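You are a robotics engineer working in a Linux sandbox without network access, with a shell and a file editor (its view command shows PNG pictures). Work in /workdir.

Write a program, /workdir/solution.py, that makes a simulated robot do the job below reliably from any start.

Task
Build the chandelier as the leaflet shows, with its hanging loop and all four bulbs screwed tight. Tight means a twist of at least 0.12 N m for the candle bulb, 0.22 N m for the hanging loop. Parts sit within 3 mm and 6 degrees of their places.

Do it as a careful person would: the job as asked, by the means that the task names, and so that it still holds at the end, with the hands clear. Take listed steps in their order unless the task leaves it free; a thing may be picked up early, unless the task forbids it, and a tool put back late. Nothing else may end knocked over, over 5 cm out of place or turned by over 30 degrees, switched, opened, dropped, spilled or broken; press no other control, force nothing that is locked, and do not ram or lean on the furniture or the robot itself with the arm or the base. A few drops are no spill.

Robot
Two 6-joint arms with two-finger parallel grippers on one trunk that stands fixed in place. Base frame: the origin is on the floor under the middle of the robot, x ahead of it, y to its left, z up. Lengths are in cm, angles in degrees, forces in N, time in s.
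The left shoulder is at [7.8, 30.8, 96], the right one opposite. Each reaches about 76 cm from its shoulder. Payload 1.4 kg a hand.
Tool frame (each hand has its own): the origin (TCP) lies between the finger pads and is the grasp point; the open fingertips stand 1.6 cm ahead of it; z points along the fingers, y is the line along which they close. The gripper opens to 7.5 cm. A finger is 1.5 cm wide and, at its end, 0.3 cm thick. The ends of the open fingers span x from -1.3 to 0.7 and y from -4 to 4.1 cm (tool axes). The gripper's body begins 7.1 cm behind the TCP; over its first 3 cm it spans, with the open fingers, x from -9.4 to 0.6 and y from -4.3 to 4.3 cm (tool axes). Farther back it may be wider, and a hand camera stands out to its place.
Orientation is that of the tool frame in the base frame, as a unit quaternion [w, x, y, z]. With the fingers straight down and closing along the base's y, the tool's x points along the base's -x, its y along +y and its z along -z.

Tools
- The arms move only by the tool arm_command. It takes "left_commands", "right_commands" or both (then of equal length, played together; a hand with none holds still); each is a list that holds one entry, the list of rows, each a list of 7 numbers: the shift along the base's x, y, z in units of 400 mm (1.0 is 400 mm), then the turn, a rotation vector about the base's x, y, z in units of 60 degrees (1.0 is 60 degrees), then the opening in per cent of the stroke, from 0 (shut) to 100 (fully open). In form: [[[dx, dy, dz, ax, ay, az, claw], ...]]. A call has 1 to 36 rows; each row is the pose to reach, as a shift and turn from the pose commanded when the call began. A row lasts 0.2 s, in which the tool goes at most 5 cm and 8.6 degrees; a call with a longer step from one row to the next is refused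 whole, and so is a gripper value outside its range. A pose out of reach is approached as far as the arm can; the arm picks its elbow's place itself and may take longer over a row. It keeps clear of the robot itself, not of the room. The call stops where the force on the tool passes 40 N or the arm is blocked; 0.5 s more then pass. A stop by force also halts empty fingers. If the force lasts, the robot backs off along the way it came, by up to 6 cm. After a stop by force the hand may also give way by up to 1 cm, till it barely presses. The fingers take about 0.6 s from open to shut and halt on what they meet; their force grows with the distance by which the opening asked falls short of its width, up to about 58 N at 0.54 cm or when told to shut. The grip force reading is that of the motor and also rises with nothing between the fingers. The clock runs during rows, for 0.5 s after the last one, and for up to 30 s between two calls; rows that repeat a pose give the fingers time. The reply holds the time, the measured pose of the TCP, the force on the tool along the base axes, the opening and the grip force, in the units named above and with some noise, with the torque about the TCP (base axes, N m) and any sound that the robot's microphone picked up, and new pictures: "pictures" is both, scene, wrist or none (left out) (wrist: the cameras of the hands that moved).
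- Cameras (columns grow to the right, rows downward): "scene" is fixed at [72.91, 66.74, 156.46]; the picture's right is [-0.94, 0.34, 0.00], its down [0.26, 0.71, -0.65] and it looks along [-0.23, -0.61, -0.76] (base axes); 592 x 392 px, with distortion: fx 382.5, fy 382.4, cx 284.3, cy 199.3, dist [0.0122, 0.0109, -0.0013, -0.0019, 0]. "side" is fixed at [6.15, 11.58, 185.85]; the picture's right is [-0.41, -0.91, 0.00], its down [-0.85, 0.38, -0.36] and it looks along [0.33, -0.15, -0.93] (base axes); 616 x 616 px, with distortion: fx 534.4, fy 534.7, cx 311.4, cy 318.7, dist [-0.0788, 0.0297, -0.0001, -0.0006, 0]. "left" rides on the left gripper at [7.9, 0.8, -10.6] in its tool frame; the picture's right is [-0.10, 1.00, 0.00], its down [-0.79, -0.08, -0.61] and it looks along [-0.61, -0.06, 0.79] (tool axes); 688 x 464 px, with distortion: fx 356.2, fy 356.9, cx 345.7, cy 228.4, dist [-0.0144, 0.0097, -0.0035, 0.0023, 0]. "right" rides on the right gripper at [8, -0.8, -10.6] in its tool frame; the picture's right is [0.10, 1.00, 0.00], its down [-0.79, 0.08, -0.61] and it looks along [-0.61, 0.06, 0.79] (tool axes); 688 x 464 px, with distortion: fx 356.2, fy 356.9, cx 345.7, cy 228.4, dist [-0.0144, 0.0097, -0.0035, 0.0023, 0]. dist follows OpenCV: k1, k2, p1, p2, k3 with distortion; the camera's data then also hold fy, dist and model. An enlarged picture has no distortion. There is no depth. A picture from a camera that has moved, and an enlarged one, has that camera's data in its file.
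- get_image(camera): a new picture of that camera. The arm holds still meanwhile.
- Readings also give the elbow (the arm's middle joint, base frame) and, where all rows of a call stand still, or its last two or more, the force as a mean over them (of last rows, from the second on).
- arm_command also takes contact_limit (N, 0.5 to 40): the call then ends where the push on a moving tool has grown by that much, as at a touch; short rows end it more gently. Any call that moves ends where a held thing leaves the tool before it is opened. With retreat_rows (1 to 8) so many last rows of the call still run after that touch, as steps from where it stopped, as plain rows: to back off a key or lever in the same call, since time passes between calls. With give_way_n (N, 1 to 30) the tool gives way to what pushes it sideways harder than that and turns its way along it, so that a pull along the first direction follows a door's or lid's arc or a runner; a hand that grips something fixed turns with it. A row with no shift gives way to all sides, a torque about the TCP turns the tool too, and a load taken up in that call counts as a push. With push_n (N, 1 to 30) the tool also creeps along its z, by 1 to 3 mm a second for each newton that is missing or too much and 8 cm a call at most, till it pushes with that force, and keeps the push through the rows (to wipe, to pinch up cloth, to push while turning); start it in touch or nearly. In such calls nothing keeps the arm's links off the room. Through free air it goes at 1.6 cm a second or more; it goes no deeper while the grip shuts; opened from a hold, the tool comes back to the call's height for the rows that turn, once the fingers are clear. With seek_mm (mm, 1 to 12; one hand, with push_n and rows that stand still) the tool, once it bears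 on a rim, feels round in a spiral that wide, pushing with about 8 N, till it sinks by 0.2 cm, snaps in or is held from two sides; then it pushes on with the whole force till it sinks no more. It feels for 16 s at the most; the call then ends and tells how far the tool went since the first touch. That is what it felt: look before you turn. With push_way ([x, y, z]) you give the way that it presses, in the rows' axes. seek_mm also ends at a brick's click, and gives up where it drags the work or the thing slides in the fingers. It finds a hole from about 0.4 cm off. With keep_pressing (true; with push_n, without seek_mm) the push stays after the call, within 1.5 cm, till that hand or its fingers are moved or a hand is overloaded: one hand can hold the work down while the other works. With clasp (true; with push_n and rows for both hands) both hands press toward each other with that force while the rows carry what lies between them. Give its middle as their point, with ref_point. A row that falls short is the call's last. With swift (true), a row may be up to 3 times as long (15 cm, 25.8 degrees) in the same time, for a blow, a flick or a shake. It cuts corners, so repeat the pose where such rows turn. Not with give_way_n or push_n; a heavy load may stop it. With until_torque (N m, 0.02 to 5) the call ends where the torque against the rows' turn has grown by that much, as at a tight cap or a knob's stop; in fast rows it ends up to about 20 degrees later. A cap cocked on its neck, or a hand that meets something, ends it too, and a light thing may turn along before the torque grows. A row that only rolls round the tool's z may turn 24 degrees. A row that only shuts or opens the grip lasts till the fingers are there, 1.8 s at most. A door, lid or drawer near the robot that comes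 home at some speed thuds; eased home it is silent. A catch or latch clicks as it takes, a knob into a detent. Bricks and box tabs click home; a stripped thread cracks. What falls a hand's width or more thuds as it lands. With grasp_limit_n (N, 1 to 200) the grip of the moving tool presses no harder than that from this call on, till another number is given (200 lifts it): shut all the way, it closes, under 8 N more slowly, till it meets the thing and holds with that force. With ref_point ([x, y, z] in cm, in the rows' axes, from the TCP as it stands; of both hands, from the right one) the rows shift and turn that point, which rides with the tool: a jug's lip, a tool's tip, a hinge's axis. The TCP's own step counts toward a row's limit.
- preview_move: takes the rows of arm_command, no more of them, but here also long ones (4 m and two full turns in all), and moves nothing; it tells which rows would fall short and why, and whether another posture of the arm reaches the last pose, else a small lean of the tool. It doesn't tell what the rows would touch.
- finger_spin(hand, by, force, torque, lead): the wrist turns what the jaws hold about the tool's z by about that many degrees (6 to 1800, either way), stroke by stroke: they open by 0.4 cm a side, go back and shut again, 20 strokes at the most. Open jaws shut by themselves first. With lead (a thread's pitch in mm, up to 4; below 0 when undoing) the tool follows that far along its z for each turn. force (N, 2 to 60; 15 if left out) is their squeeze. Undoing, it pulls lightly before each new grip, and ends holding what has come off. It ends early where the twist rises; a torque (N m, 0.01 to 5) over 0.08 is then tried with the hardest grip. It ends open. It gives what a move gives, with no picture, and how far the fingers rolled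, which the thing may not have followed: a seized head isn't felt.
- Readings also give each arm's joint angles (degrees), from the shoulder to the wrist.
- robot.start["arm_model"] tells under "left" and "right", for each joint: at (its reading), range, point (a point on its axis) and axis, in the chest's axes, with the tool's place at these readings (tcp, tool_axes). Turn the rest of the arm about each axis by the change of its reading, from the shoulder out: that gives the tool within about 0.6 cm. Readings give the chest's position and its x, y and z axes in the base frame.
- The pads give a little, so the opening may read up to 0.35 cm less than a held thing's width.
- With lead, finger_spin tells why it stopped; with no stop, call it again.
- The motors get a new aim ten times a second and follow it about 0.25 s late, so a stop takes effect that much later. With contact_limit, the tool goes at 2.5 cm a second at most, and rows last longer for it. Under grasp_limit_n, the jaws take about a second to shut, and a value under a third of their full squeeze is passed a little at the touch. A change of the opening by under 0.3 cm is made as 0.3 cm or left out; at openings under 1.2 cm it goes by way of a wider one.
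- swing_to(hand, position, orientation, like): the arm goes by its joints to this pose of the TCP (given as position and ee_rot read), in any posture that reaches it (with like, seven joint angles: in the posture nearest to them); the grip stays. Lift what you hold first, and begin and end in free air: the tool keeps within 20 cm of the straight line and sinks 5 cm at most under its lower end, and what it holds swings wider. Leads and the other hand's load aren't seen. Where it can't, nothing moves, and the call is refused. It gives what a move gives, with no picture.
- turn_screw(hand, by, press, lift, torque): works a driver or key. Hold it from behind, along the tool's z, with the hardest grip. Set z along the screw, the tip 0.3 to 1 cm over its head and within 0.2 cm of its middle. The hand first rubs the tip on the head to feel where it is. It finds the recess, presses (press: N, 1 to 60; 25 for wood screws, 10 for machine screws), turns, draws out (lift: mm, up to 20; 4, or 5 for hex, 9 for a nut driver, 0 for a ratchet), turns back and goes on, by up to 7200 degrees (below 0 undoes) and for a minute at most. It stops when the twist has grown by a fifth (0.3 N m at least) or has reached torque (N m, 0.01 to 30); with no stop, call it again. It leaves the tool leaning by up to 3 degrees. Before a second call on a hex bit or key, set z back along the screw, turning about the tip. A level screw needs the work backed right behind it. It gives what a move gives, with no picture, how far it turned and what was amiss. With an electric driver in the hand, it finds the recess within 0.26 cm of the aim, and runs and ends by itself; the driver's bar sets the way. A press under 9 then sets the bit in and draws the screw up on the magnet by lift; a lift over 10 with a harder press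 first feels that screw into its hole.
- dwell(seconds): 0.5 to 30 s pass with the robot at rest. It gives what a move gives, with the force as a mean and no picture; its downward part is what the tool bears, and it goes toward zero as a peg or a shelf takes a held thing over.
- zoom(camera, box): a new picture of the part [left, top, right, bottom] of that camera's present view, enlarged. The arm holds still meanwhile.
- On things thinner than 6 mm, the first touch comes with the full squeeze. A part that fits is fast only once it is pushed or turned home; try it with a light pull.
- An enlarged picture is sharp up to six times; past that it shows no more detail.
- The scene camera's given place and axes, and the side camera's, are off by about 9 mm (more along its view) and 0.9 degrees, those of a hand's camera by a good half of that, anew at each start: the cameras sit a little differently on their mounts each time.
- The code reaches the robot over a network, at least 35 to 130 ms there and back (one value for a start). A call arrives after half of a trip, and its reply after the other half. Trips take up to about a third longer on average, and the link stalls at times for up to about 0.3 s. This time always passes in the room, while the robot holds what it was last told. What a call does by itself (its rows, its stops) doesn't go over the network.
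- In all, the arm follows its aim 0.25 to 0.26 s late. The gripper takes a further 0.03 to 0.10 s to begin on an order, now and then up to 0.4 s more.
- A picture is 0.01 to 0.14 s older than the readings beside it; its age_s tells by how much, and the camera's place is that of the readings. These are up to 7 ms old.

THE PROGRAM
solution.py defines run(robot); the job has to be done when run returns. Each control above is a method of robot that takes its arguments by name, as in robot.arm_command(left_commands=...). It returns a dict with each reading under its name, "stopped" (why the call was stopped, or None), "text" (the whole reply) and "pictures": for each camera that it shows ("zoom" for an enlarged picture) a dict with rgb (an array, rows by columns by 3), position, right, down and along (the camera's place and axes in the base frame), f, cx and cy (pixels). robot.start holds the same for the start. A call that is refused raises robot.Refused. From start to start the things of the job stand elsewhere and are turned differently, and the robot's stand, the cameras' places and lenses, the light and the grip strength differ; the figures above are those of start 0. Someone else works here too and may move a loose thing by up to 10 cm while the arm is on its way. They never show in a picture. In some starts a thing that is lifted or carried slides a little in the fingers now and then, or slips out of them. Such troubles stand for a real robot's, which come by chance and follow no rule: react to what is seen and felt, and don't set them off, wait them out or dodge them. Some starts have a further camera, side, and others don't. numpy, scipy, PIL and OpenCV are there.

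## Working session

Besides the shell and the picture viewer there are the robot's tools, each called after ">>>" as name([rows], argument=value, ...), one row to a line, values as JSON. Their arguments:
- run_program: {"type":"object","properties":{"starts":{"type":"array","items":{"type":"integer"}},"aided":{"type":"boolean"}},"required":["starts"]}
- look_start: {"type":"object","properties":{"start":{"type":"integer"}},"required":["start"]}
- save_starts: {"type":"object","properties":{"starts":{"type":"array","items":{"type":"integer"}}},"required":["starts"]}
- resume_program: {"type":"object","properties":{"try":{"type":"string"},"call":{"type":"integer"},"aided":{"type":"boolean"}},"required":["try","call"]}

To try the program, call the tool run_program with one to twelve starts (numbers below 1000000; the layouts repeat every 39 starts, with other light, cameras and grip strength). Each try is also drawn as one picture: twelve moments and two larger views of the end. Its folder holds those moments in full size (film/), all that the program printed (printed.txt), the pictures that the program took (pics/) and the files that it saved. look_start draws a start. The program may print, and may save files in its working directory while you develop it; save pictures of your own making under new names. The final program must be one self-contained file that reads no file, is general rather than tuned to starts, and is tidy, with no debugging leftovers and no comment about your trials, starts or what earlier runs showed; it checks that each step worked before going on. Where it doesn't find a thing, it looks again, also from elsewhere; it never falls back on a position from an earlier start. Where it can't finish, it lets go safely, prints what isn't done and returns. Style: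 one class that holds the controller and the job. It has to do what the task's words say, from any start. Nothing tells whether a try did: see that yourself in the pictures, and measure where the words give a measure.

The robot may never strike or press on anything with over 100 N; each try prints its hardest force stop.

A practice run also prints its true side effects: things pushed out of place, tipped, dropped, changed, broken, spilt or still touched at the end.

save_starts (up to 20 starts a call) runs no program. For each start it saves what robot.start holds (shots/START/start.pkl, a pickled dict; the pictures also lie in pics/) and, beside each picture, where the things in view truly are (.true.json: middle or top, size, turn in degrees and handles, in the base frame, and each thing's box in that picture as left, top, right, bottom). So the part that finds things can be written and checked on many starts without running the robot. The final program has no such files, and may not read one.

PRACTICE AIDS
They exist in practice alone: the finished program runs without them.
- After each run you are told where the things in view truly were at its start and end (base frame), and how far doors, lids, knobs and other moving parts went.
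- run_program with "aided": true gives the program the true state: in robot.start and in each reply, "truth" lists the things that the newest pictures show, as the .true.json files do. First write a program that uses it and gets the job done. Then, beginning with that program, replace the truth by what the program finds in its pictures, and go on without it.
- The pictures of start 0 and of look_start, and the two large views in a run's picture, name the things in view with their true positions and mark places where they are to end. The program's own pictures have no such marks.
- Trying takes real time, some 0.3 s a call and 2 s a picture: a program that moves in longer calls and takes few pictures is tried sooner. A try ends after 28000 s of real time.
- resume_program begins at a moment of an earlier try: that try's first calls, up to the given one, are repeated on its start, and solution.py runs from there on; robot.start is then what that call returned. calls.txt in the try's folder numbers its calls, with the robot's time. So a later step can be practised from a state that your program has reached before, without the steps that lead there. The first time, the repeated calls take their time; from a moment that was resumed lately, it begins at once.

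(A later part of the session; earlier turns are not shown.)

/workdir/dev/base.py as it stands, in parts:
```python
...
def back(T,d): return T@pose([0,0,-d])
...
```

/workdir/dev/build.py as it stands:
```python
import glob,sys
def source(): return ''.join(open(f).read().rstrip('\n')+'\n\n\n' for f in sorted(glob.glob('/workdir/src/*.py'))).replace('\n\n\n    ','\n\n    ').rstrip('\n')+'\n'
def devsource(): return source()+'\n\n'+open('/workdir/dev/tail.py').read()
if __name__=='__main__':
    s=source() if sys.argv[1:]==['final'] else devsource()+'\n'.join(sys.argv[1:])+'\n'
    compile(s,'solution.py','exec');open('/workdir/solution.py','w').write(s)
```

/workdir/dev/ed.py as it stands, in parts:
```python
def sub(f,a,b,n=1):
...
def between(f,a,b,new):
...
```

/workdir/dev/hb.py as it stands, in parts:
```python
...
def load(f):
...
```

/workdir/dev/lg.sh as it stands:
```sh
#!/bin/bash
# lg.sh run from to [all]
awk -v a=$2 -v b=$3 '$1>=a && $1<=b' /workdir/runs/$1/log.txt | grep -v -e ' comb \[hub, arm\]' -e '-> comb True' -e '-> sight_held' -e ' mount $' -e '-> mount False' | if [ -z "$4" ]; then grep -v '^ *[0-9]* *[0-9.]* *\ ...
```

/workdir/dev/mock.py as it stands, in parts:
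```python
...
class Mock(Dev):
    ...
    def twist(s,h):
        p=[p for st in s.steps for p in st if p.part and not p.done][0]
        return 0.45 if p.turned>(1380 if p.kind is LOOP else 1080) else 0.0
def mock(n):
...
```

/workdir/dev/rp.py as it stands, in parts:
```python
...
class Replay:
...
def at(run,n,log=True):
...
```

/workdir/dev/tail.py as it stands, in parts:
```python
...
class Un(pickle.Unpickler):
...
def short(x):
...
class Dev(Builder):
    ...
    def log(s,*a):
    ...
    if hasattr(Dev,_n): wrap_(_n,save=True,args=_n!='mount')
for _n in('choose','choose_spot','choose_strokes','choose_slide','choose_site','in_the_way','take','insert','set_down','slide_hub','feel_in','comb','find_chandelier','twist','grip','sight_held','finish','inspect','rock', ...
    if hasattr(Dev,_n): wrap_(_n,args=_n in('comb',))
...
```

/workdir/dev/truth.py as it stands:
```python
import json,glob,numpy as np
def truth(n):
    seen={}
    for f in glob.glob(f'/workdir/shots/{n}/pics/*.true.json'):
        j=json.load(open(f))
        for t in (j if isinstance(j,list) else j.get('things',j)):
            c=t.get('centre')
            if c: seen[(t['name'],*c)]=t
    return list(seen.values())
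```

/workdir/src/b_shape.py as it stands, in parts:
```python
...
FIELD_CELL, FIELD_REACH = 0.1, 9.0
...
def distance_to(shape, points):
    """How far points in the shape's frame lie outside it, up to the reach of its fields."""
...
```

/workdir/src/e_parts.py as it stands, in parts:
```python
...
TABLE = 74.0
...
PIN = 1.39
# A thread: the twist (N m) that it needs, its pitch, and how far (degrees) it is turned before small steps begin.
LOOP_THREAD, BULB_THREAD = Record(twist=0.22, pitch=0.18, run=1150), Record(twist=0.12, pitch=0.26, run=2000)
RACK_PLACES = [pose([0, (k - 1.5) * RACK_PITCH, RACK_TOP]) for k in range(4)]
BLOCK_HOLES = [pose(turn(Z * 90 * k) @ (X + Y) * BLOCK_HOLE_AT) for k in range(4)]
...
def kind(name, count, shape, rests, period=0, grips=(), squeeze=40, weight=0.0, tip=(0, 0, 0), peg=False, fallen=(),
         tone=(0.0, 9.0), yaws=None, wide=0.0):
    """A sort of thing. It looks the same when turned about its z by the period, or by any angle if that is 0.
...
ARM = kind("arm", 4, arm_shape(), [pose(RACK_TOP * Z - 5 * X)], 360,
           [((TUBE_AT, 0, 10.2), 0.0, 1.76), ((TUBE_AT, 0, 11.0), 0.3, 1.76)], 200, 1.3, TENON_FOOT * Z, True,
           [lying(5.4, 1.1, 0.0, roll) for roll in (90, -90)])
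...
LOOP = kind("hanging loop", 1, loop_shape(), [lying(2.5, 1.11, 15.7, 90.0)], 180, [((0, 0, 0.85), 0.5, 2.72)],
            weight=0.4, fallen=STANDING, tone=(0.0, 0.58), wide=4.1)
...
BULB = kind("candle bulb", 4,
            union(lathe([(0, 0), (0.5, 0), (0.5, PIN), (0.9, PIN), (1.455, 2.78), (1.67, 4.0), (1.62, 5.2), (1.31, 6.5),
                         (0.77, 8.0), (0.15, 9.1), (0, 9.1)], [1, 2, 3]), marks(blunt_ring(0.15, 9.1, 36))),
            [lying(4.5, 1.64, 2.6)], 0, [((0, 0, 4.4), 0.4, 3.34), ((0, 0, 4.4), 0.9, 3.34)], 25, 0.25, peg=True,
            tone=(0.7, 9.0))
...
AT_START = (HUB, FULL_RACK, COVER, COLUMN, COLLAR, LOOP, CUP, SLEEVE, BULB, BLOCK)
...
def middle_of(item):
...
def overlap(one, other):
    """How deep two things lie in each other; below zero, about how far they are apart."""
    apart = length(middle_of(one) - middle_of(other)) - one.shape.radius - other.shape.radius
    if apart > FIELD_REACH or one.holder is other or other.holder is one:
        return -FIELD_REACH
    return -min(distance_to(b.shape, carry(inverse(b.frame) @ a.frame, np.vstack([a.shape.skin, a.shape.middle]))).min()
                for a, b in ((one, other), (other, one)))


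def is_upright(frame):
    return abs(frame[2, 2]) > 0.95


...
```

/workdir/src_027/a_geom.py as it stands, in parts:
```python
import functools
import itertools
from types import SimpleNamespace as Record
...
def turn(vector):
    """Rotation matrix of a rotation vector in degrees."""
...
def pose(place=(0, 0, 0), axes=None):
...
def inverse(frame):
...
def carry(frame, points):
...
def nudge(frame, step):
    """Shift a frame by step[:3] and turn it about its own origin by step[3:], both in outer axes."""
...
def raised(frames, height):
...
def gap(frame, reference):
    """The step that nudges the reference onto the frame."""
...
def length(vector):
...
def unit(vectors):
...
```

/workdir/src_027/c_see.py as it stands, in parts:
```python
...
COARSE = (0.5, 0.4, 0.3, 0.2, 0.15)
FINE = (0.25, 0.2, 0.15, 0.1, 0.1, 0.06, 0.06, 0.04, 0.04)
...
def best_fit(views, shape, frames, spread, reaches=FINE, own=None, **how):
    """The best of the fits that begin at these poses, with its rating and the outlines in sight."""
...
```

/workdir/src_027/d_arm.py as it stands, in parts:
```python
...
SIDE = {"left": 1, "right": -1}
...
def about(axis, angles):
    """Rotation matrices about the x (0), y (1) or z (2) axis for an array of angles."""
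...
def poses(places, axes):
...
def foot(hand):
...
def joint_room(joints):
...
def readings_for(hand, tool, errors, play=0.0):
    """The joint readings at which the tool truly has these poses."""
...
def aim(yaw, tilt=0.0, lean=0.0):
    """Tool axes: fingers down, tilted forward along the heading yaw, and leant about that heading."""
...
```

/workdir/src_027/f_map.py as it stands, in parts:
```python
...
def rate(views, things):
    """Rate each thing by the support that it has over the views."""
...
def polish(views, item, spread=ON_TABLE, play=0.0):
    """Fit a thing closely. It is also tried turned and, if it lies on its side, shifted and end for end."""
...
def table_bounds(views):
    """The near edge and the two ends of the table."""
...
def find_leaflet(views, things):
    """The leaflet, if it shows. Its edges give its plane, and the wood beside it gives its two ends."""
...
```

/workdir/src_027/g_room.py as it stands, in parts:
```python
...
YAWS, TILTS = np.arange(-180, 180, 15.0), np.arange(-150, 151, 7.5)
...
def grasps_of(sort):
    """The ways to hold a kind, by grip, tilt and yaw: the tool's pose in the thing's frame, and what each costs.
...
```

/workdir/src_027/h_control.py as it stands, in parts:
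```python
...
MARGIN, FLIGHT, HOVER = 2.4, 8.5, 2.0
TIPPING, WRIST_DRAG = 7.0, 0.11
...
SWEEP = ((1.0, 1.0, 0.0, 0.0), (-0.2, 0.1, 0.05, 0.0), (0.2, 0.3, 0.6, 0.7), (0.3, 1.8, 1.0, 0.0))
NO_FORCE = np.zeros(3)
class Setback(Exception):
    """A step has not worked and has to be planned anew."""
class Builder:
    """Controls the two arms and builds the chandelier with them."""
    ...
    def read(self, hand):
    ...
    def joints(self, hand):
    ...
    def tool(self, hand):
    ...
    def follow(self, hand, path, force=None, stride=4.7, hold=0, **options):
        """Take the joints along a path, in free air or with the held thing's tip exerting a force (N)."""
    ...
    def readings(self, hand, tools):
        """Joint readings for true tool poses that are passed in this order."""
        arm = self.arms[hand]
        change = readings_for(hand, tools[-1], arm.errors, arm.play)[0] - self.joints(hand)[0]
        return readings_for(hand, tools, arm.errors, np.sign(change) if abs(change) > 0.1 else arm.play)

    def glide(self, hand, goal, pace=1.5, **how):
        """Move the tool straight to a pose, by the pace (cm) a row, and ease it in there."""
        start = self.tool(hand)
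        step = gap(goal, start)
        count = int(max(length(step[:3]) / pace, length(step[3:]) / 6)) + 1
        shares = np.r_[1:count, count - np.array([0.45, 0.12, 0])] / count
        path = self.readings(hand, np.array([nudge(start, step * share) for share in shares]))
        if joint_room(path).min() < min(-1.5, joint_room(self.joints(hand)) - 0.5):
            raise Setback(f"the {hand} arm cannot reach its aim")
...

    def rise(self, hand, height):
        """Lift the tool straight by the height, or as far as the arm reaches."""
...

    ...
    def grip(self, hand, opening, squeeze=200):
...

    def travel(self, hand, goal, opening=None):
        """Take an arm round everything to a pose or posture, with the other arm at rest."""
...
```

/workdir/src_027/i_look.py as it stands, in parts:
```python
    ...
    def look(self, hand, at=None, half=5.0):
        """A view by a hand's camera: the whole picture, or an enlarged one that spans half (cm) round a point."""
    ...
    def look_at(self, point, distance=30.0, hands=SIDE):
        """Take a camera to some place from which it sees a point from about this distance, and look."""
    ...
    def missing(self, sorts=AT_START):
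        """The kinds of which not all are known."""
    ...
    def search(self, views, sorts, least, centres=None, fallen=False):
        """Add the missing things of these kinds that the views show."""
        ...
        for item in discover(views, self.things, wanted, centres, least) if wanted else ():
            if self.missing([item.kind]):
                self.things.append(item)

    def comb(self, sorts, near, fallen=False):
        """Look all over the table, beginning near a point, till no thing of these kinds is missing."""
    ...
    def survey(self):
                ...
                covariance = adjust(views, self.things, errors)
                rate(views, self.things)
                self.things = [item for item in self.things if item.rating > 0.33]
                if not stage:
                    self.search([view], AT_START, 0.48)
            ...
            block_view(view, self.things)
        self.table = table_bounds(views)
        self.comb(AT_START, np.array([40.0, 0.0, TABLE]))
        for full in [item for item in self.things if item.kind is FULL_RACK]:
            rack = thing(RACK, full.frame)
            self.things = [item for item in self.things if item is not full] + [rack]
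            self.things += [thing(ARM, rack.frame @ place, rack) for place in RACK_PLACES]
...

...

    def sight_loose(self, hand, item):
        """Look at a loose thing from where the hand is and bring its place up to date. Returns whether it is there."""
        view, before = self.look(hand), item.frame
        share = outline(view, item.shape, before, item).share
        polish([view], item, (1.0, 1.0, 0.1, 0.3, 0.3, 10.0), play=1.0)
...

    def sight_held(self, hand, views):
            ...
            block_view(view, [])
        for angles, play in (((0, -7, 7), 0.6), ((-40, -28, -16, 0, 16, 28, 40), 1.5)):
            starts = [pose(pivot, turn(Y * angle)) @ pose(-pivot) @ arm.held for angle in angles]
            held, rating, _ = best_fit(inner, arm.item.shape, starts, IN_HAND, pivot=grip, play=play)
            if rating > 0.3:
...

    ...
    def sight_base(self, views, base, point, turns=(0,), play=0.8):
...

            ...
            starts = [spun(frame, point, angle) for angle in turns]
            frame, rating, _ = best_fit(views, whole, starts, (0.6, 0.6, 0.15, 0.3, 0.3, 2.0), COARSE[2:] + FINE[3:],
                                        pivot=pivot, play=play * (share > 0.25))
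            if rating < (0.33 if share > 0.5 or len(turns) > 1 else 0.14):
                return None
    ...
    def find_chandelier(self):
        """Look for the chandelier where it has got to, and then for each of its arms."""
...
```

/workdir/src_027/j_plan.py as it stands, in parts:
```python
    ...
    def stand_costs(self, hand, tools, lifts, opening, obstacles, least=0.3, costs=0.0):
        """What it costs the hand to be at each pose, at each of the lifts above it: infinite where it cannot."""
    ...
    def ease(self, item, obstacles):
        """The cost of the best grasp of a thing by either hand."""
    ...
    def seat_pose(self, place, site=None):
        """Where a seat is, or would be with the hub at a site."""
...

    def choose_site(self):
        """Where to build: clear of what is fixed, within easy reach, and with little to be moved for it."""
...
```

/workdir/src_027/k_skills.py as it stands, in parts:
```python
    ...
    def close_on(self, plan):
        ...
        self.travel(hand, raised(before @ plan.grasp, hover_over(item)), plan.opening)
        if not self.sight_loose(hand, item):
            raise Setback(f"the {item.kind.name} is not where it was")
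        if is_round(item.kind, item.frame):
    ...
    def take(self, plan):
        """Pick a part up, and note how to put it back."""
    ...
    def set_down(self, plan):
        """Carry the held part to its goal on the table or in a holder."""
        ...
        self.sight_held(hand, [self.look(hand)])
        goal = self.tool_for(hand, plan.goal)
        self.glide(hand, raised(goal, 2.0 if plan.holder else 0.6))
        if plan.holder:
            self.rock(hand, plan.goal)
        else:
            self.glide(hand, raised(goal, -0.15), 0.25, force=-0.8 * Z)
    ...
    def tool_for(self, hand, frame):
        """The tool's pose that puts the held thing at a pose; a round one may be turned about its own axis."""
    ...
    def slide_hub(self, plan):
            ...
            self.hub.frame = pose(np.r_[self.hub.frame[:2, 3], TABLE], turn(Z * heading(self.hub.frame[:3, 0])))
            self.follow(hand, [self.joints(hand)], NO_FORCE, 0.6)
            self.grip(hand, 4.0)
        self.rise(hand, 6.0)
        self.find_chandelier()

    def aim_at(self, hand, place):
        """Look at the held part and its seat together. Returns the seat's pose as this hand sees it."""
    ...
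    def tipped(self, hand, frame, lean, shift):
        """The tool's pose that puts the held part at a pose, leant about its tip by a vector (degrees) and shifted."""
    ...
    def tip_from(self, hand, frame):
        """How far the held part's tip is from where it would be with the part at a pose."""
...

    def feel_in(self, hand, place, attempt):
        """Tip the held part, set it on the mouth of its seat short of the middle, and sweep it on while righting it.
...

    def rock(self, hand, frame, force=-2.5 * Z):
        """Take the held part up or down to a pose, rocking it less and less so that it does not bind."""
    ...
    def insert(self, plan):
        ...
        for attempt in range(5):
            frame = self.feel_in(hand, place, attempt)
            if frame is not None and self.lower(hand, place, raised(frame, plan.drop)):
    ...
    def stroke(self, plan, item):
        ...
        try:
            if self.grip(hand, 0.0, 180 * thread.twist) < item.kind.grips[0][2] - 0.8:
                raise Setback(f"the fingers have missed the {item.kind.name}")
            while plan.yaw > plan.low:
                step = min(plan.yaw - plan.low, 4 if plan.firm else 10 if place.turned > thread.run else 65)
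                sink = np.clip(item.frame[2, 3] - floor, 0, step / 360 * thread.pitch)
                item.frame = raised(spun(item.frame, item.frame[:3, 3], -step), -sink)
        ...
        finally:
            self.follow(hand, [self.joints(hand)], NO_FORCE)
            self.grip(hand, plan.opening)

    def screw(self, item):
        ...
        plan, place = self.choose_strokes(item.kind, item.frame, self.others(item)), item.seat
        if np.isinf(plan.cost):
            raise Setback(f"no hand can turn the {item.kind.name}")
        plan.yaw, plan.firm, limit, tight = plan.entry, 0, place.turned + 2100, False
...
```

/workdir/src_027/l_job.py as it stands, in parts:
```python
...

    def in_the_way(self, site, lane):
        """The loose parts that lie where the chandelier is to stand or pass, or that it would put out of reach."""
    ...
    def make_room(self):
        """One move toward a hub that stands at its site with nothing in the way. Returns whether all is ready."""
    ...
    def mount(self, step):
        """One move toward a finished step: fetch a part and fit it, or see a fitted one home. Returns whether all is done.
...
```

```bash
cd /workdir/dev; cat > /tmp/t.py <<'EOF'
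from truth import *
for n in range(20):
    T=truth(n)+truth(n+39)
    seen=set();r=[]
    for t in T:
        p=np.array(t['centre']);d=min(np.hypot(p[0]-6,p[1]-s*30) for s in(1,-1))
        if not any(w in t['name'] for w in('leaflet','table')): r.append((d,t['name'].split()[-1],p))
    r=sorted(r,key=lambda x:-x[0])[:4]
    print(n,*[f'{k} {d:.1f} {p[:2].round()};' for d,k,p in r])
EOF
PYTHONPATH=$PYTHONPATH:. python /tmp/t.py; grep -n "cup@\[7[0-9]" ../runs/027_start10/log.txt | cut -c1-200 | head; tail -22 ../runs/027_start10/log.txt | cut -c1-200 | head -12
```

```text
0 cup 67.1 [66. -0.]; cup 67.1 [66. -0.]; sleeve 62.6 [ 68. -33.]; sleeve 62.6 [ 68. -33.];
1 collar 67.4 [ 73. -38.]; collar 67.4 [ 73. -38.]; cup 54.9 [59. 16.]; cup 54.9 [59. 16.];
2 sleeve 56.5 [ 62. -23.]; sleeve 56.5 [ 62. -23.]; hub 53.0 [53.  6.]; hub 53.0 [53.  6.];
3 collar 57.0 [58.  8.]; collar 57.0 [58.  8.]; cup 54.7 [60. 22.]; cup 54.7 [60. 22.];
4 sleeve 61.5 [ 67. -22.]; sleeve 61.5 [ 67. -22.]; hub 57.8 [56. -1.]; hub 57.8 [56. -1.];
5 cup 65.9 [66. -3.]; cup 65.9 [66. -3.]; cup 61.7 [64.  9.]; cup 61.7 [64.  9.];
6 sleeve 61.2 [60.  0.]; sleeve 61.2 [60.  0.]; column 58.5 [ 64. -37.]; column 58.5 [ 64. -36.];
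7 sleeve 53.0 [ 59. -24.]; sleeve 53.0 [ 59. -24.]; collar 49.1 [ 51. -10.]; collar 49.1 [ 51. -10.];
8 cup 62.5 [65. 10.]; cup 62.5 [65. 10.]; collar 61.7 [ 63. -54.]; collar 61.7 [ 63. -54.];
9 cup 56.1 [55.  3.]; cup 56.1 [55.  3.]; sleeve 52.7 [ 55. -11.]; sleeve 52.7 [ 55. -11.];
10 cup 69.8 [74. 45.]; cup 69.8 [74. 45.]; cup 58.2 [64. 29.]; cup 58.2 [64. 29.];
11 sleeve 60.0 [61.  7.]; sleeve 60.0 [61.  7.]; cup 56.7 [61. 16.]; cup 56.7 [61. 16.];
12 cup 56.5 [59. 49.]; cup 56.5 [59. 49.]; sleeve 54.7 [ 58. -14.]; sleeve 54.7 [ 58. -14.];
13 sleeve 64.2 [ 68. -46.]; sleeve 64.1 [ 68. -46.]; cup 56.8 [59. 10.]; cup 56.8 [59. 10.];
14 collar 55.7 [57.  7.]; collar 55.7 [57.  7.]; cup 49.7 [55. 36.]; cup 49.7 [55. 36.];
15 collar 64.2 [64. -3.]; collar 64.2 [64. -3.]; sleeve 58.2 [ 64. -35.]; sleeve 58.2 [ 64. -35.];
16 column 67.6 [68.  2.]; column 67.6 [68.  2.]; cup 65.5 [72. 32.]; cup 65.5 [72. 32.];
17 cup 64.4 [69. 19.]; cup 64.4 [69. 19.]; cover 61.9 [ 67. -41.]; cover 61.9 [ 67. -40.];
18 collar 50.0 [ 56. -32.]; collar 50.0 [ 56. -32.]; sleeve 49.2 [ 54. -40.]; sleeve 49.2 [ 54. -40.];
19 cup 65.3 [71. 23.]; cup 65.3 [71. 23.]; column 53.9 [53.  4.]; column 53.9 [53.  4.];
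905: 495  973.8  -> choose {cost=inf item=cup@[75.2  44.26 74.85] seat=seat:cup180} 
910: 495  973.8  -> choose {cost=inf item=cup@[75.2  44.26 74.85] seat=seat:cup180} 
915: 495  973.8  -> choose {cost=inf item=cup@[75.2  44.26 74.85] seat=seat:cup180} 
920: 495  973.8  -> choose {cost=inf item=cup@[75.2  44.26 74.85] seat=seat:cup180} 
 495  973.8 PRINT Setback: no hand can move the candle cup.
 495  973.8 mount
 495  973.8  -> choose {cost=inf item=cup@[75.2  44.26 74.85] seat=seat:cup180} 
 495  973.8  -> choose_spot {cost=inf} 
 495  973.8 -> mount SETBACK no hand can move the candle cup 
 495  973.8 PRINT Setback: no hand can move the candle cup.
 495  973.8 Traceback (most recent call last):
  File "solution.py", line 2274, in run
    try: b.build()
         ~~~~~~~^^
  File "solution.py", line 2174, in build
    going = going and (all(place.done for place in step) or self.persist(functools.partial(self.mount, step), 20))
```

```bash
cd /workdir/dev; cat > /tmp/t.py <<'EOF'
from rp import *
import rp,re
rp.dump_state=lambda *a:None
for run in sorted(glob.glob('/workdir/runs/027_*')):
    run=run.split('/')[-1]
    L=open(f'/workdir/runs/{run}/log.txt').read().split('\n')
    for l in L:
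        m=re.search(r'-> choose \{cost=(\S+) item=(\w+)@\[(.*?)\].*hand=(\w+).* tilt (\d+) yaw (\S+)>',l)
        if not m or m[2] not in('cup','collar','cover'): continue
        p=np.array(m[3].split(),float);d=length((p-foot(m[4]))[:2]);n=int(l.split()[0])
        if d<50: continue
        b=at(run,n,False);res=[]
        def sl(hand,item):
            view=Builder.look(b,hand);f0=item.frame
            polish([view],item,(1,1,0.1,.3,.3,10),play=1.0);f1=item.frame;r1=item.rating
            item.frame,r2,_=best_fit([view],item.shape,[pose(f1[:3,3]+h*(view.frame[:3,3]-f1[:3,3])/(view.frame[2,3]-74),f1[:3,:3]) for h in(-.8,0,.8)],(1,1,1,.3,.3,10),FINE,item)
            print(run[9:],n,m[2],round(d),'t',m[5],'first',(f1-f0)[:3,3],round(r1,2),'free',(item.frame-f1)[:3,3],round(r2,2),'z',round(item.frame[2,3]-74,2),'q',b.joints(hand).round())
            raise EOFError
        b.sight_loose=sl
        try: b.mount([s for s in b.steps if s[0].kind.name.endswith(m[2])][0])
        except (EOFError,Setback) as e: pass
EOF
PYTHONPATH=$PYTHONPATH:. python /tmp/t.py
```

```text
10 470 cup 59 t 30 first [-0.07 -0.11 -0.12] 0.69 free [ 0.04 -0.01 -0.03] 0.69 z -0.15 q [  1.  63.  50.  39.  83. -15.]
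12 439 cup 52 t 15 first [-0.01  0.07 -0.08] 0.8 free [ 0.02  0.01 -0.03] 0.81 z -0.11 q [-2. 62. 50. 54. 95. 14.]
12 460 cup 50 t 15 first [-0.1  -0.04 -0.13] 0.75 free [ 0.03 -0.01 -0.04] 0.76 z -0.17 q [ 8. 55. 63. 46. 90. -6.]
12 485 cup 57 t 30 first [-0.17 -0.05 -0.1 ] 0.73 free [ 0.02  0.01 -0.02] 0.74 z -0.13 q [-18.  55.  65.  29.  98.  12.]
14 218 collar 55 t 23 first [-0.05 -0.05 -0.02] 0.86 free [ 0. -0. -0.] 0.86 z -0.02 q [ 23.  64.  47.  50.  76. -33.]
15 177 cover 50 t 38 first [0.15 0.2  0.09] 0.81 free [ 0. -0.  0.] 0.81 z 0.1 q [-46.  40.  94.  15.  73. -26.]
15 226 collar 64 t 45 first [-0.01  0.06 -0.02] 0.71 free [ 0.01  0.01 -0.01] 0.71 z -0.04 q [ 22.  70.  44.  26.  75. -18.]
15 390 cup 54 t 15 first [ 0.08 -0.09 -0.07] 0.74 free [ 0.01 -0.   -0.02] 0.74 z -0.09 q [19. 65. 43. 54. 91.  2.]
15 412 cup 56 t 30 first [-0.12 -0.05 -0.04] 0.71 free [ 0.01 -0.   -0.01] 0.71 z -0.04 q [  3.  51.  73.  24.  84. -13.]
15 433 cup 57 t 30 first [-0.05  0.03  0.03] 0.71 free [ 0.    0.01 -0.01] 0.72 z 0.02 q [ 32.  68.  41.  51.  71. -39.]
17 199 cover 62 t 38 first [-0.1  -0.02 -0.01] 0.84 free [ 0. -0. -0.] 0.84 z -0.01 q [ -7.  65.  47.  32. 104.  19.]
17 432 cup 54 t 30 first [-0.06 -0.04 -0.03] 0.66 free [ 0.01 -0.01 -0.01] 0.66 z -0.04 q [ 18.  50.  74.  26.  85. -11.]
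17 454 cup 64 t 45 first [-0.04 -0.01 -0.01] 0.68 free [ 0.01 -0.01 -0.  ] 0.68 z -0.01 q [  7.  67.  49.  21.  75. -17.]
39 251 collar 55 t 23 first [ 0.02  0.   -0.05] 0.83 free [ 0.02  0.   -0.02] 0.83 z -0.07 q [ 8. 62. 51. 48. 93. 10.]
39 429 cup 58 t 30 first [ 0.04 -0.08 -0.02] 0.73 free [ 0.   -0.01 -0.01] 0.73 z -0.03 q [ 13.  63.  48.  43.  69. -45.]
39 455 cup 68 t 45 first [ 0.1  -0.02 -0.11] 0.67 free [ 0.04 -0.01 -0.02] 0.67 z -0.13 q [ 29.  75.  33.  24. 100.   8.]
4 273 collar 57 t 23 first [-0.04  0.04 -0.02] 0.82 free [ 0.01 -0.   -0.01] 0.82 z -0.03 q [14. 66. 42. 50. 94. 16.]
4 488 cup 54 t 30 first [-0.05 -0.06 -0.06] 0.73 free [ 0.01 -0.01 -0.01] 0.73 z -0.07 q [ 15.  56.  64.  40.  71. -42.]
4 509 cup 56 t 38 first [-0.08 -0.02 -0.06] 0.7 free [ 0.01 -0.01 -0.01] 0.7 z -0.07 q [ -2.  51.  76.  21.  73. -27.]
40 279 collar 66 t 45 first [ 0.77 -0.07 -0.01] 0.66 free [ 0.07 -0.04 -0.05] 0.66 z -0.06 q [ -3.  71.  41.  21. 109.  17.]
40 287 collar 67 t 45 first [ 0.71 -0.58 -0.02] 0.67 free [ 0.09 -0.04 -0.06] 0.67 z -0.09 q [ -3.  75.  32.  25. 109.  17.]
42 241 collar 57 t 23 first [-0.   -0.06 -0.  ] 0.86 free [-0. -0. -0.] 0.86 z -0.0 q [ 22.  68.  37.  52.  83. -15.]
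42 402 cup 54 t 15 first [-0.03 -0.    0.  ] 0.78 free [-0.  0.  0.] 0.78 z 0.0 q [-11.  65.  47.  64. 107. -96.]
42 423 cup 55 t 23 first [-0.09 -0.05 -0.02] 0.73 free [ 0. -0. -0.] 0.73 z -0.02 q [ 8. 58. 58. 41. 88. -0.]
44 231 collar 55 t 23 first [ 0.09  0.   -0.  ] 0.74 free [-0.01 -0.    0.01] 0.75 z 0.0 q [21. 60. 55. 45. 86. -8.]
44 370 cup 56 t 23 first [ 0.06 -0.07 -0.  ] 0.73 free [ 0.  0. -0.] 0.73 z -0.0 q [-8. 64. 48. 49. 86. -9.]
44 392 cup 54 t 23 first [ 0.05  0.   -0.01] 0.73 free [ 0.01  0.   -0.01] 0.73 z -0.02 q [ 8. 58. 59. 44. 93.  5.]
44 413 cup 67 t 45 first [ 0.03 -0.    0.01] 0.73 free [ 0.01  0.01 -0.  ] 0.73 z 0.01 q [24. 73. 39. 25. 85. -4.]
44 435 cup 63 t 45 first [ 0.16 -0.08 -0.03] 0.74 free [ 0.01 -0.01 -0.01] 0.74 z -0.03 q [ 14.  72.  39.  38.  59. -38.]
48 430 cup 51 t 8 first [0.06 0.08 0.03] 0.82 free [-0.  0. -0.] 0.82 z 0.03 q [-31.  62.  50.  62.  98.  59.]
48 473 cup 56 t 30 first [ 0.11 -0.09 -0.01] 0.75 free [-0.   -0.01 -0.01] 0.75 z -0.02 q [ 25.  66.  42.  54.  63. -62.]
```

```bash
cd /workdir/dev; W=210 ./lg.sh 027_start48 814 846 all | grep -v -e "fit " | cut -c1-200 | tail -32; cat > /tmp/t.py <<'EOF'
from rp import *
r=Replay('027_start48',0)
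for n in range(826,842):
    c,x=r.rep[n]
    if c=='arm_command': print(n,x['right_joint angles'],x['right_force'],x['right_position'])
EOF
PYTHONPATH=$PYTHONPATH:. python /tmp/t.py
```

```text
 821 1521.8 . r 22 [42.1 -5.17 92.9] miss [.11 -.06 .01 -.45 -.07 .2] [-6. . -1.] op 3.2 tip [.12 -.17 1.85]
 821 1521.8 feel_in
 823 1521.8 -> aim_at <[41.94 -4.86 84.86] tilt 0 yaw -60> 
 824 1523.8 . r 4 [41.84 -5.04 92.19] miss [.04 -.1 .08 -.18 .06 -.2] [5. -. .] op 3.2 tip [.17 -.33 1.08]
 826 1523.8 -> aim_at <[41.96 -4.9 84.86] tilt 0 yaw -60> cpu .5
 827 1525.9 . r 4 [41.78 -5.02 91.64] miss [-.03 -.07 .03 -.21 .2 -.08] [-. -. 1.] op 3.2 tip [.09 -.29 .53]
 828 1527.7 . r 6 [41.82 -4.88 90.91] miss [-.02 .12 -.01 .12 -.1 .21] F[-. -. -1.2] [. 1. 2.] op 3.2 tip [.13 -.08 -.21]
 828 1527.7 tip [.13 -.08 -.21]
 829 1531.5 . r 16 [41.89 -4.9 90.6] miss [-.23 .52 .19 1.07 .55 .41] F[-. . -1.2] [-5. 1. 1.] op 3.23 tip [-.19 .45 -.51]
 829 1531.5 tip [-.19 .45 -.51]
 830 1532.8 . r 4 [41.91 -4.83 93.01] miss [.02 .06 .11 .35 -.13 .2] [-1. 1. -3.] op 3.23 tip [-.17 .55 1.9]
 830 1532.8 feel_in
 832 1532.8 -> aim_at <[41.93 -5.14 84.82] tilt 0 yaw -61> 
 833 1534.8 . r 4 [41.86 -5.16 92.19] miss [.09 -.09 -.09 -.11 .26 -.19] [4. -1. .] op 3.23 tip [.2 -.31 .9]
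 835 1534.8 -> aim_at <[41.73 -4.96 84.85] tilt 0 yaw -61> 
 836 1536.9 . r 5 [41.52 -4.81 91.48] miss [-.02 -.04 -.15 -.28 -.22 -.] [. -. 2.] op 3.23 tip [.14 -.27 .35]
 837 1538.5 . r 5 [41.48 -4.82 91.07] miss [-.06 -.05 .14 -.3 -.08 .08] F[-. -. -1.2] [1. . 3.] op 3.23 tip [.09 -.28 -.06]
 837 1538.5 tip [.09 -.28 -.06]
 838 1541.3 ! stopped in row 12 (right hand): the force on the tool passed its limit at 40 N (the readings are from after the stop); the commanded pose is now the measured one stopped in row 12 (right
 838 1541.3 . r 16 [41.33 -4.41 90.74] miss [-.45 .66 .25 -1.93 -1.58 .6] F[-. . -1.2] [-. -. .] op 3.23 tip [-.15 .32 -.41]
 838 1541.3 -> feel_in SETBACK the right arm was stopped: stopped in row 12 (right hand): the force on cpu 1.0
 838 1541.3 -> insert SETBACK the right arm was stopped: stopped in row 12 (right hand): the force on cpu 2.5
 838 1541.3 -> mount SETBACK the right arm was stopped: stopped in row 12 (right hand): the force on cpu 2.8
 838 1541.3 PRINT Setback: the right arm was stopped: stopped in row 12 (right hand): the force on the tool passed its limit at 40 N (the readings are from after the stop); the commanded pose is now t
 839 1542.1 -> grip 3.23 
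 840 1543.5 . r 4 [41.3 -4.49 92.79] miss [-.03 -.08 -.11 -.01 .07 -.14] [. -1. -2.] op 3.23 tip [-.31 .4 1.63]
 840 1543.5 set_down
 841 1548.8 . r 22 [38.71 -51.11 80.02] miss [.07 .06 -.08 .19 .21 -.23] [3. -. -3.] op 3.2 tip [1.65 -47.62 -5.44]
 843 1550.6 . r 5 [38.48 -51.33 76.19] miss [-.03 -.18 -.05 -.43 -.1 -.22] [-3. 1. 2.] op 3.23 tip [1.44 -47.67 -9.58]
 844 1552.2 . r 5 [38.36 -51.05 75.57] miss [-.16 .09 .09 .29 .41 -.] F[-. -. -.8] [-4. 2. 6.] op 3.2 tip [1.22 -47.57 -10.26]
 845 1553.1 -> grip 4.49 
 846 1554.9 . r 6 [38.45 -50.67 79.86] miss [-.04 .06 -.25 .24 . .07] [. . -2.] op 4.52
827 [15.6, 36.5, 0.0, 86.3, 56.4, 48.2, 88.7] [-0.1, -0.5, 0.9] [42.3, -4.97, 92.14]
828 [15.7, 37.0, 0.0, 87.3, 54.4, 48.1, 88.8] [0.3, 0.7, 2.3] [42.32, -4.81, 91.4]
829 [14.0, 41.3, 0.0, 85.4, 56.6, 40.4, 86.3] [-5.2, 1.4, 0.8] [42.52, -4.87, 91.19]
830 [14.1, 39.5, 0.0, 82.8, 60.8, 40.1, 86.0] [-0.9, 1.1, -2.8] [42.55, -4.8, 93.61]
833 [14.5, 37.9, 0.0, 84.9, 58.3, 44.2, 86.9] [3.8, -0.6, 0.5] [42.43, -5.1, 92.74]
836 [14.7, 38.4, 0.0, 86.9, 55.8, 42.4, 87.1] [0.0, -0.5, 2.2] [42.11, -4.77, 92.04]
837 [14.7, 38.7, 0.0, 87.5, 55.0, 42.4, 87.2] [0.6, 0.0, 3.0] [42.07, -4.78, 91.63]
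838 [14.1, 41.3, 0.0, 86.9, 55.3, 37.7, 85.9] [-0.1, -0.1, 0.5] [42.12, -4.57, 91.35]
839 [14.1, 41.3, 0.0, 86.9, 55.3, 37.7, 85.9] [-0.6, 0.2, -1.1] [42.12, -4.57, 91.35]
840 [14.0, 39.5, 0.0, 85.0, 59.1, 37.7, 85.8] [0.0, -1.0, -2.4] [42.1, -4.65, 93.4]
841 [-36.5, 21.3, 0.0, 138.4, -23.8, 75.0, -14.7] [2.9, -0.4, -3.2] [39.42, -50.74, 79.69]
```

```bash
cd /workdir/dev; cat > /tmp/t.py <<'EOF'
from rp import *
from truth import truth
for d in sorted(glob.glob('/workdir/runs/02[67]_*')):
    fs=sorted(glob.glob(d+'/state_*make_room.pkl'))
    if not fs: continue
    st=Un(open(fs[0],'rb')).load();t=st['table'];P=np.array([middle_of(i) for i in st['things']])
    print(d[-11:],t.near,t.right,t.left,'margins',round(P[:,0].min()-t.near,1),round(P[:,1].min()-t.right,1),round(t.left-P[:,1].max(),1),'max overlap',round(max(overlap(a,b) for a,b in itertools.combinations([i for i in st['things'] if i.kind not in(ARM,)],2)),2),len(P))
EOF
PYTHONPATH=$PYTHONPATH:. python /tmp/t.py; grep "cost=inf item" ../runs/027_start14/log.txt | head -2 | cut -c1-150
```

```text
/026_start0 25.5 -70.5 59.5 margins 6.2 11.6 13.5 max overlap -1.75 24
026_start11 20.5 -54.5 75.5 margins 5.9 15.3 23.3 max overlap -1.41 24
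026_start13 16.5 -75.5 55.5 margins 4.0 15.8 24.7 max overlap -2.33 24
026_start16 26.5 -65.5 65.5 margins 5.0 16.1 21.6 max overlap -1.39 24
/026_start2 16.5 -70.5 60.5 margins 7.3 19.0 16.3 max overlap -2.55 24
/026_start6 20.5 -69.5 60.5 margins 1.1 18.0 18.9 max overlap -2.03 24
/026_start7 15.5 -65.5 65.5 margins 2.6 23.9 23.6 max overlap -0.82 24
/026_start8 25.5 -74.5 55.5 margins 7.5 16.3 16.6 max overlap 0.05 24
027_start10 21.5 -65.5 64.5 margins 2.7 16.7 20.2 max overlap -2.63 24
027_start12 26.5 -59.5 70.5 margins 5.9 19.2 21.3 max overlap -0.8 24
027_start14 15.5 -55.5 74.5 margins 6.3 19.5 19.3 max overlap 0.05 24
027_start15 20.5 -75.5 55.5 margins 6.7 11.2 23.8 max overlap -0.06 24
027_start17 25.5 -65.5 65.5 margins 4.4 23.8 20.7 max overlap -0.87 24
027_start18 14.5 -65.5 65.5 margins 6.2 22.6 19.9 max overlap -2.9 24
027_start39 25.5 -70.5 60.5 margins 6.3 11.7 14.5 max overlap -1.75 24
/027_start4 21.5 -70.5 59.5 margins 4.1 26.5 18.5 max overlap -0.43 24
027_start40 20.5 -75.5 55.5 margins 5.0 16.6 24.3 max overlap -1.03 24
027_start42 20.5 -60.5 70.5 margins 6.7 21.2 21.7 max overlap -2.25 24
027_start44 26.5 -70.5 60.5 margins 5.2 16.7 23.2 max overlap -0.44 24
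027_start48 20.5 -60.5 69.5 margins 4.3 21.4 15.7 max overlap -2.07 24
 512  979.0  -> choose {cost=inf item=sleeve@[ 16.35 -55.87  75.25] seat=seat:sleeve-90} 
 512  979.0  -> choose {cost=inf item=sleeve@[ 16.35 -55.87  75.25] seat=seat:sleeve-90} 
```

```bash
cd /workdir/dev; cat > /tmp/t.py <<'EOF'
from rp import *
for d in '026_start8 027_start14 027_start15 027_start4 027_start44'.split():
    fs=sorted(glob.glob('/workdir/runs/'+d+'/state_*make_room.pkl'))
    st=Un(open(fs[0],'rb')).load()
    a,b=max(itertools.combinations([i for i in st['things'] if i.kind not in(ARM,)],2),key=lambda p:overlap(*p))
    print(d,short(a),round(a.rating,2),short(b),round(b.rating,2),sorted(round(t.rating,2) for t in st['things'] if t.rating)[:5])
EOF
PYTHONPATH=$PYTHONPATH:. python /tmp/t.py
```

```text
026_start8 sleeve@[63.86 -9.37 76.6 ] 0.63 sleeve@[63.83 -9.36 76.6 ] 0.65 [np.float64(0.57), np.float64(0.59), np.float64(0.63), np.float64(0.63), np.float64(0.65)]
027_start14 sleeve@[35.23 -7.88 76.6 ] 0.67 sleeve@[35.21 -7.82 76.6 ] 0.8 [np.float64(0.56), np.float64(0.6), np.float64(0.6), np.float64(0.6), np.float64(0.6)]
027_start15 sleeve@[ 27.18 -18.48  76.6 ] 0.79 bulb@[ 31.9  -19.13  75.64] 0.59 [np.float64(0.54), np.float64(0.58), np.float64(0.59), np.float64(0.64), np.float64(0.64)]
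027_start4 block@[ 31.7  -28.94  74.96] 0.83 bulb@[ 39.03 -21.67  75.64] 0.64 [np.float64(0.58), np.float64(0.59), np.float64(0.61), np.float64(0.63), np.float64(0.63)]
027_start44 bulb@[ 33.6  -20.01  75.64] 0.66 block@[ 37.35 -28.61  74.96] 0.85 [np.float64(0.51), np.float64(0.57), np.float64(0.58), np.float64(0.6), np.float64(0.6)]
```

```bash
cd /workdir/dev; cat > /tmp/ed2.py <<'EOF'
from ed import *
sub('a_geom.py','import functools\n','import contextlib\nimport functools\n')
# kit
sub('e_parts.py','''# A thread: the twist (N m) that it needs, its pitch, and how far (degrees) it is turned before small steps begin.
LOOP_THREAD, BULB_THREAD = Record(twist=0.22, pitch=0.18, run=1150), Record(twist=0.12, pitch=0.26, run=2000)
''','''# A thread: the twist (N m) that it needs, its pitch, the turns (degrees) that take it home, and the squeeze (N) for it.
LOOP_THREAD = Record(twist=0.22, pitch=0.18, home=1440, squeeze=40)
BULB_THREAD = Record(twist=0.12, pitch=0.26, home=1080, squeeze=28)
''')
sub('e_parts.py','''((0, 0, 4.4), 0.9, 3.34)], 25, 0.25''','''((0, 0, 4.4), 0.9, 3.34)], 42, 0.25''')
between('e_parts.py','    apart = length(middle_of(one)','def is_upright','''    apart = length(middle_of(one) - middle_of(other))
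    if apart > one.shape.radius + other.shape.radius + FIELD_REACH or one.holder is other or other.holder is one:
        return -FIELD_REACH
    room = [distance_to(b.shape, carry(inverse(b.frame) @ a.frame, np.vstack([a.shape.skin, a.shape.middle]))).min()
            for a, b in ((one, other), (other, one))]
    return -min(*room, apart - 2.0)


''')
# control
between('h_control.py','        return readings_for(hand, tools, arm.errors, np.sign','    def glide','''        path = readings_for(hand, tools, arm.errors, np.sign(change) if abs(change) > 0.1 else arm.play)
        if joint_room(path).min() < min(-1.5, joint_room(self.joints(hand)) - 0.5):
            raise Setback(f"the {hand} arm cannot reach its aim")
        return path

''')
between('h_control.py','        path = self.readings(hand, np.array([nudge(start','    def rise','''        return self.follow(hand, self.readings(hand, np.array([nudge(start, step * share) for share in shares])), **how)

''')
sub('h_control.py','''    def travel(self''','''    def release(self, hand, opening):
        """Take the strain off the arm and open the fingers."""
        with contextlib.suppress(Setback):
            self.follow(hand, [self.joints(hand)], NO_FORCE, 0.6)
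        self.grip(hand, opening)

    def travel(self''')
# looking
sub('i_look.py','''            if self.missing([item.kind]):
                self.things.append(item)
''','''            if self.missing([item.kind]) and not self.off_table(item):
                self.things.append(item)

    def off_table(self, item):
        """Whether a thing lies past the table's edges, once these are known."""
        x, y, _ = middle_of(item)
        return self.table.top == TABLE and (x < self.table.near - 1 or not self.table.right + 2 < y < self.table.left - 2)

    def weed(self, views):
        """Forget the things that the views do not bear out, and those that lie in a likelier one."""
        rate(views, self.things)
        kept = []
        for item in sorted(self.things, key=lambda item: -item.rating):
            if item.rating > 0.33 and not self.off_table(item) and all(overlap(item, other) < 0.8 for other in kept):
                kept.append(item)
        self.things = kept
''')
sub('i_look.py','''                rate(views, self.things)
                self.things = [item for item in self.things if item.rating > 0.33]
                if not''','''                self.weed(views)
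                if not''')
between('i_look.py','''        rate(views, self.things)
        self.things = [item for item in self.things if item.rating > 0.33]
        self.search(views, AT''','        self.comb(AT_START','''        self.table = table_bounds(views)
        self.weed(views)
        self.search(views, AT_START, 0.36)
        self.things += find_leaflet(views, self.things)
''')
between('i_look.py','    def sight_loose','        share = outline','''    def sight_loose(self, view, item):
        """Bring a loose thing's place up to date from a view. Returns whether it is there; if not, it is looked for."""
        before = item.frame
''')
between('i_look.py','        for angles, play in (((0, -7, 7)','            held, rating, _ = best_fit(inner','''        rolls = np.outer((0, -5, 5) if arm.item.kind is BULB else (0,), np.cross(Y, arm.held[:3, 2]))
        for angles, play in (((0, -6, 6), 0.6), ((-40, -28, -16, 0, 16, 28, 40), 1.5)):
            starts = [pose(pivot, turn(Y * angle + roll)) @ pose(-pivot) @ arm.held for angle in angles for roll in rolls]
''')
between('i_look.py','            frame, rating, _ = best_fit(views, whole','            if rating < (0.33','''            fits = [best_fit(views, whole, starts, (0.6, 0.6, 0.15, 0.3, 0.3, 2.0), COARSE[2:] + FINE[3:], pivot=pivot, play=some)
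                    for some in ((play,) if share > 0.4 or len(turns) > 1 else (play, 0.0))]
            frame, rating, _ = max(fits, key=lambda result: result[1])
''')
# skills
sub('k_skills.py','if not self.sight_loose(hand, item):','if not self.sight_loose(self.look(hand), item):')
between('k_skills.py','''        goal = self.tool_for(hand, plan.goal)
''','        self.glide(hand, raised(goal, 2.0','''        goal = self.tool_for(hand, plan.goal)
        if np.isinf(self.stand_costs(hand, goal[None], (0, 2), grasps_of(item.kind).width, self.others(item), -0.3))[0]:
            goal = plan.goal @ plan.grasp
            goal = raised(goal, max(0, TABLE - carry(goal @ self.arms[hand].held, item.shape.skin)[:, 2].min()))
''')
sub('k_skills.py','''        self.sight_loose(hand, item)
''','''        self.sight_loose(self.look(hand), item)
''')
sub('k_skills.py','''            self.follow(hand, [self.joints(hand)], NO_FORCE, 0.6)
            self.grip(hand, 4.0)
        self.rise(hand, 6.0)
        self.find_chandelier()
''','''            self.release(hand, 4.0)
        self.rise(hand, 6.0)
        self.find_chandelier()

    def rake(self, item):
        """Draw a part that is out of reach nearer, with the shut fingers pressed on its top."""
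        plan = self.choose_rake(item)
        if np.isinf(plan.cost):
            raise Setback(f"no hand can move the {item.kind.name}")
        hand, before = plan.hand, middle_of(item)
        self.travel(hand, raised(plan.tool, 3.0), 0.0)
        self.glide(hand, plan.tool, 0.5)
        try:
            self.glide(hand, raised(plan.tool, -0.3), 0.2, force=-2 * Z)
            self.glide(hand, pose(plan.pull - 0.3 * Z) @ plan.tool, 0.4, force=0.3 * plan.pull - 2 * Z)
        finally:
            item.frame = pose((gap(self.tool(hand), plan.tool)[:3]) * (1, 1, 0)) @ item.frame
        self.rise(hand, 5.0)
        view = self.look_at(middle_of(item), 26)
        if view and self.sight_loose(view, item) and length(middle_of(item) - before) < 1.0:
            raise Setback(f"the {item.kind.name} has not come nearer")
''')
between('k_skills.py','    def feel_in','    def rock','''    def best_way(self, hand, mouth, ways, costs):
        """The way across a mouth along which the hand sweeps the held part best, and the part's lean for it."""
        item = self.arms[hand].item
        leans = ways * (TIPPING if item.kind.peg else -TIPPING)
        tools = np.array([self.tipped(hand, mouth, lean, 0.5 * Z) for lean in leans])
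        best = self.stand_costs(hand, tools, [0], grasps_of(item.kind).width, self.others(item), -0.5, costs).argmin()
        return ways[best], leans[best]

    def touch_down(self, hand, mouth, way, lean, short, depth):
        """Set the leant part on the mouth of its seat, short of the middle. Returns the height of its tip there."""
        for _ in range(3):
            self.glide(hand, self.tipped(hand, mouth, lean, 0.5 * Z - short * way), 0.3)
            self.glide(hand, self.tipped(hand, mouth, lean, -depth * Z - short * way), 0.2, force=-1.2 * Z)
            touch = self.tip_from(hand, mouth)
            if abs(touch @ np.cross(Z, way)) < 0.15 and abs(touch @ way + short) < 0.2:
                break
        return touch[2]

    def feel_in(self, hand, place, attempt):
        """Tip the held part, set it on the mouth of its seat short of the middle, and sweep it on while righting it.

        Its low edge dips in and so leads it to the middle. Returns the seat's pose if the part has sunk in."""
        mouth = raised(self.aim_at(hand, place), place.mouth)
        outward = unit((mouth[:3, 3] - foot(hand)) * (1, 1, 0))
        ways = about(2, np.arange(45, 360, 90)) @ mouth[:3, 0] if place.kind is ARM else about(2, YAWS[::3]) @ outward
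        way, lean = self.best_way(hand, mouth, ways, 3 * np.abs(ways @ outward) + attempt * self.random.uniform(0, 2, len(ways)))
        self.glide(hand, self.tipped(hand, mouth, lean, Z - 0.25 * way), 0.6)
        mouth = raised(self.aim_at(hand, place), place.mouth)
        self.touch_down(hand, mouth, way, lean, 0.25, 0.2)
        leant, ahead, depth, push = (np.interp(range(16), (0, 5, 12, 15), values) for values in SWEEP)
        tools = np.array([self.tipped(hand, mouth, a * lean, b * way - c * Z) for a, b, c in zip(leant, ahead, depth)])
        self.follow(hand, self.readings(hand, tools), push[:, None] * way - 1.2 * Z)
        end = self.tip_from(hand, mouth)
        if end[2] < -0.45 and length(end[:2]) < 0.45:
            return pose(end * (1, 1, 0) - place.mouth * Z) @ mouth
        return None

    def feel_socket(self, hand, place, attempt):
        """Set the held bulb's pin on the rim of its socket and move it across, step by step, till it drops in.

        The bulb hides the socket, so the hand looks from further back. It moves along its line of sight,
        where its aim is least sure. Returns the seat's pose if the pin has sunk in."""
        over = self.tool_for(hand, raised(self.seat_pose(place), place.mouth + HOVER))
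        ahead, backs = unit(np.cross(over[:3, 1], Z)), np.array([0.0, 1.5, 2.5, 3.5])
        ahead *= np.copysign(1, ahead @ over[:3, :3] @ (0.3, 0, 1))
        lookouts = poses(over[:3, 3] - np.outer(backs, ahead), over[:3, :3])
        others = self.others(self.arms[hand].item)
        self.glide(hand, lookouts[self.stand_costs(hand, lookouts, [0], 3.4, others, costs=-2 * backs).argmin()], 0.8)
        mouth = raised(self.aim_at(hand, place), place.mouth)
        mouth = pose((0.0, 0.0, 0.25, -0.25, 0.0)[attempt] * np.cross(Z, ahead)) @ mouth
        way, lean = self.best_way(hand, mouth, np.array([ahead, -ahead]), np.roll((0.0, 5.0), attempt))
        rim = self.touch_down(hand, mouth, way, lean, 0.6, 0.45)
        for along in (-0.25, 0.0, 0.25, 0.55):
            self.glide(hand, self.tipped(hand, mouth, lean, along * way + (rim - 0.3) * Z), 0.1, force=0.8 * way - 1.2 * Z)
            tip = self.tip_from(hand, mouth)
            if tip[2] < rim - 0.22:
                break
        upright = self.tipped(hand, mouth, 0 * lean, tip * (1, 1, 0) + (rim - 0.8) * Z)
        self.glide(hand, upright, 0.1, force=-1.2 * Z)
        end = self.tip_from(hand, mouth)
        if rim > -0.5 and end[2] < rim - 0.42 and length(end[:2]) < 0.8:
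            return pose(end * (1, 1, 0) - place.mouth * Z) @ mouth
        return None

''')
sub('k_skills.py','''            frame = self.feel_in(hand, place, attempt)''','''            frame = (self.feel_socket if place.kind is BULB else self.feel_in)(hand, place, attempt)''')
sub('k_skills.py','self.grip(hand, 0.0, 180 * thread.twist)','self.grip(hand, 0.0, thread.squeeze)')
sub('k_skills.py','''                step = min(plan.yaw - plan.low, 4 if plan.firm else 10 if place.turned > thread.run else 65)
''','''                step = min(plan.yaw - plan.low, 4 if plan.firm else np.clip(thread.home - 60 - place.turned, 10, 65))
''')
sub('k_skills.py','''            self.follow(hand, [self.joints(hand)], NO_FORCE)
            self.grip(hand, plan.opening)
''','''            self.release(hand, plan.opening)
''')
sub('j_plan.py','''    def choose_site(self):''','''    def choose_rake(self, item):
        """The best way to press the fingertips on a part's top and draw it toward the arm."""
        top = np.r_[middle_of(item)[:2], carry(item.frame, item.shape.skin)[:, 2].max()]
        tilts, leans = np.arange(-45, 46, 7.5)[:, None, None], np.arange(-60, 61, 7.5)[:, None]
        axes, best = aim(YAWS, tilts, leans).reshape(-1, 3, 3), Record(cost=np.inf)
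        tools = poses(top - 1.6 * axes[..., 2], axes)
        for hand in SIDE:
            pull = 6 * unit((foot(hand) - top) * (1, 1, 0))
            costs = 6 * (1 + axes[:, 2, 2]) + 2 * np.abs(axes[:, 2, 0])
            for shift in (0 * pull, pull):
                costs = self.stand_costs(hand, pose(shift) @ tools, (0, 3), 0.0, self.others(item), costs=costs)
            if costs.min() < best.cost:
                best = Record(cost=costs.min(), hand=hand, tool=tools[costs.argmin()], pull=pull)
        return best

    def choose_site(self):''')
between('l_job.py','''        if np.isinf(plan.cost):
            raise Setback(f"no hand can move''','    def in_the_way','''        if np.isfinite(plan.cost):
            self.take(plan)
            self.set_down(plan)
            return
        view = self.look_at(middle_of(item), 26)
        if view and not self.sight_loose(view, item):
            raise Setback(f"the {item.kind.name} is not where it was")
        if np.isfinite(self.ease(item, self.others(item))):
            raise Setback(f"there is no better place for the {item.kind.name}")
        self.rake(item)

''')
sub('/workdir/dev/tail.py',"'feel_in','comb'","'feel_in','feel_socket','rake','choose_rake','comb'")
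sub('/workdir/dev/mock.py',"p.turned>(1380 if p.kind is LOOP else 1080)","p.turned>(1460 if p.kind is LOOP else 1090)")
EOF
PYTHONPATH=/workdir/dev python /tmp/ed2.py; grep -n "block_view(view, self.things)" ../src/i_look.py; sed -n '/for play in (5, 0)/,/return True/p' ../src/i_look.py
```

```text
19:        block_view(view, self.things)
181:            block_view(view, self.things)
        for play in (5, 0):
            for view in views:
                trace(view, self.things, play)
            adjust(views, self.things, errors)
            for item in self.things if play else ():
                polish(views_of(views, item), item)
        for hand in SIDE:
            self.arms[hand].errors = errors[hand]
        self.table = table_bounds(views)
        self.weed(views)
        self.search(views, AT_START, 0.36)
        self.things += find_leaflet(views, self.things)
        self.comb(AT_START, np.array([40.0, 0.0, TABLE]))
        for full in [item for item in self.things if item.kind is FULL_RACK]:
            rack = thing(RACK, full.frame)
            self.things = [item for item in self.things if item is not full] + [rack]
            self.things += [thing(ARM, rack.frame @ place, rack) for place in RACK_PLACES]
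        self.hub = next((item for item in self.things if item.kind is HUB), None)
        return True
```

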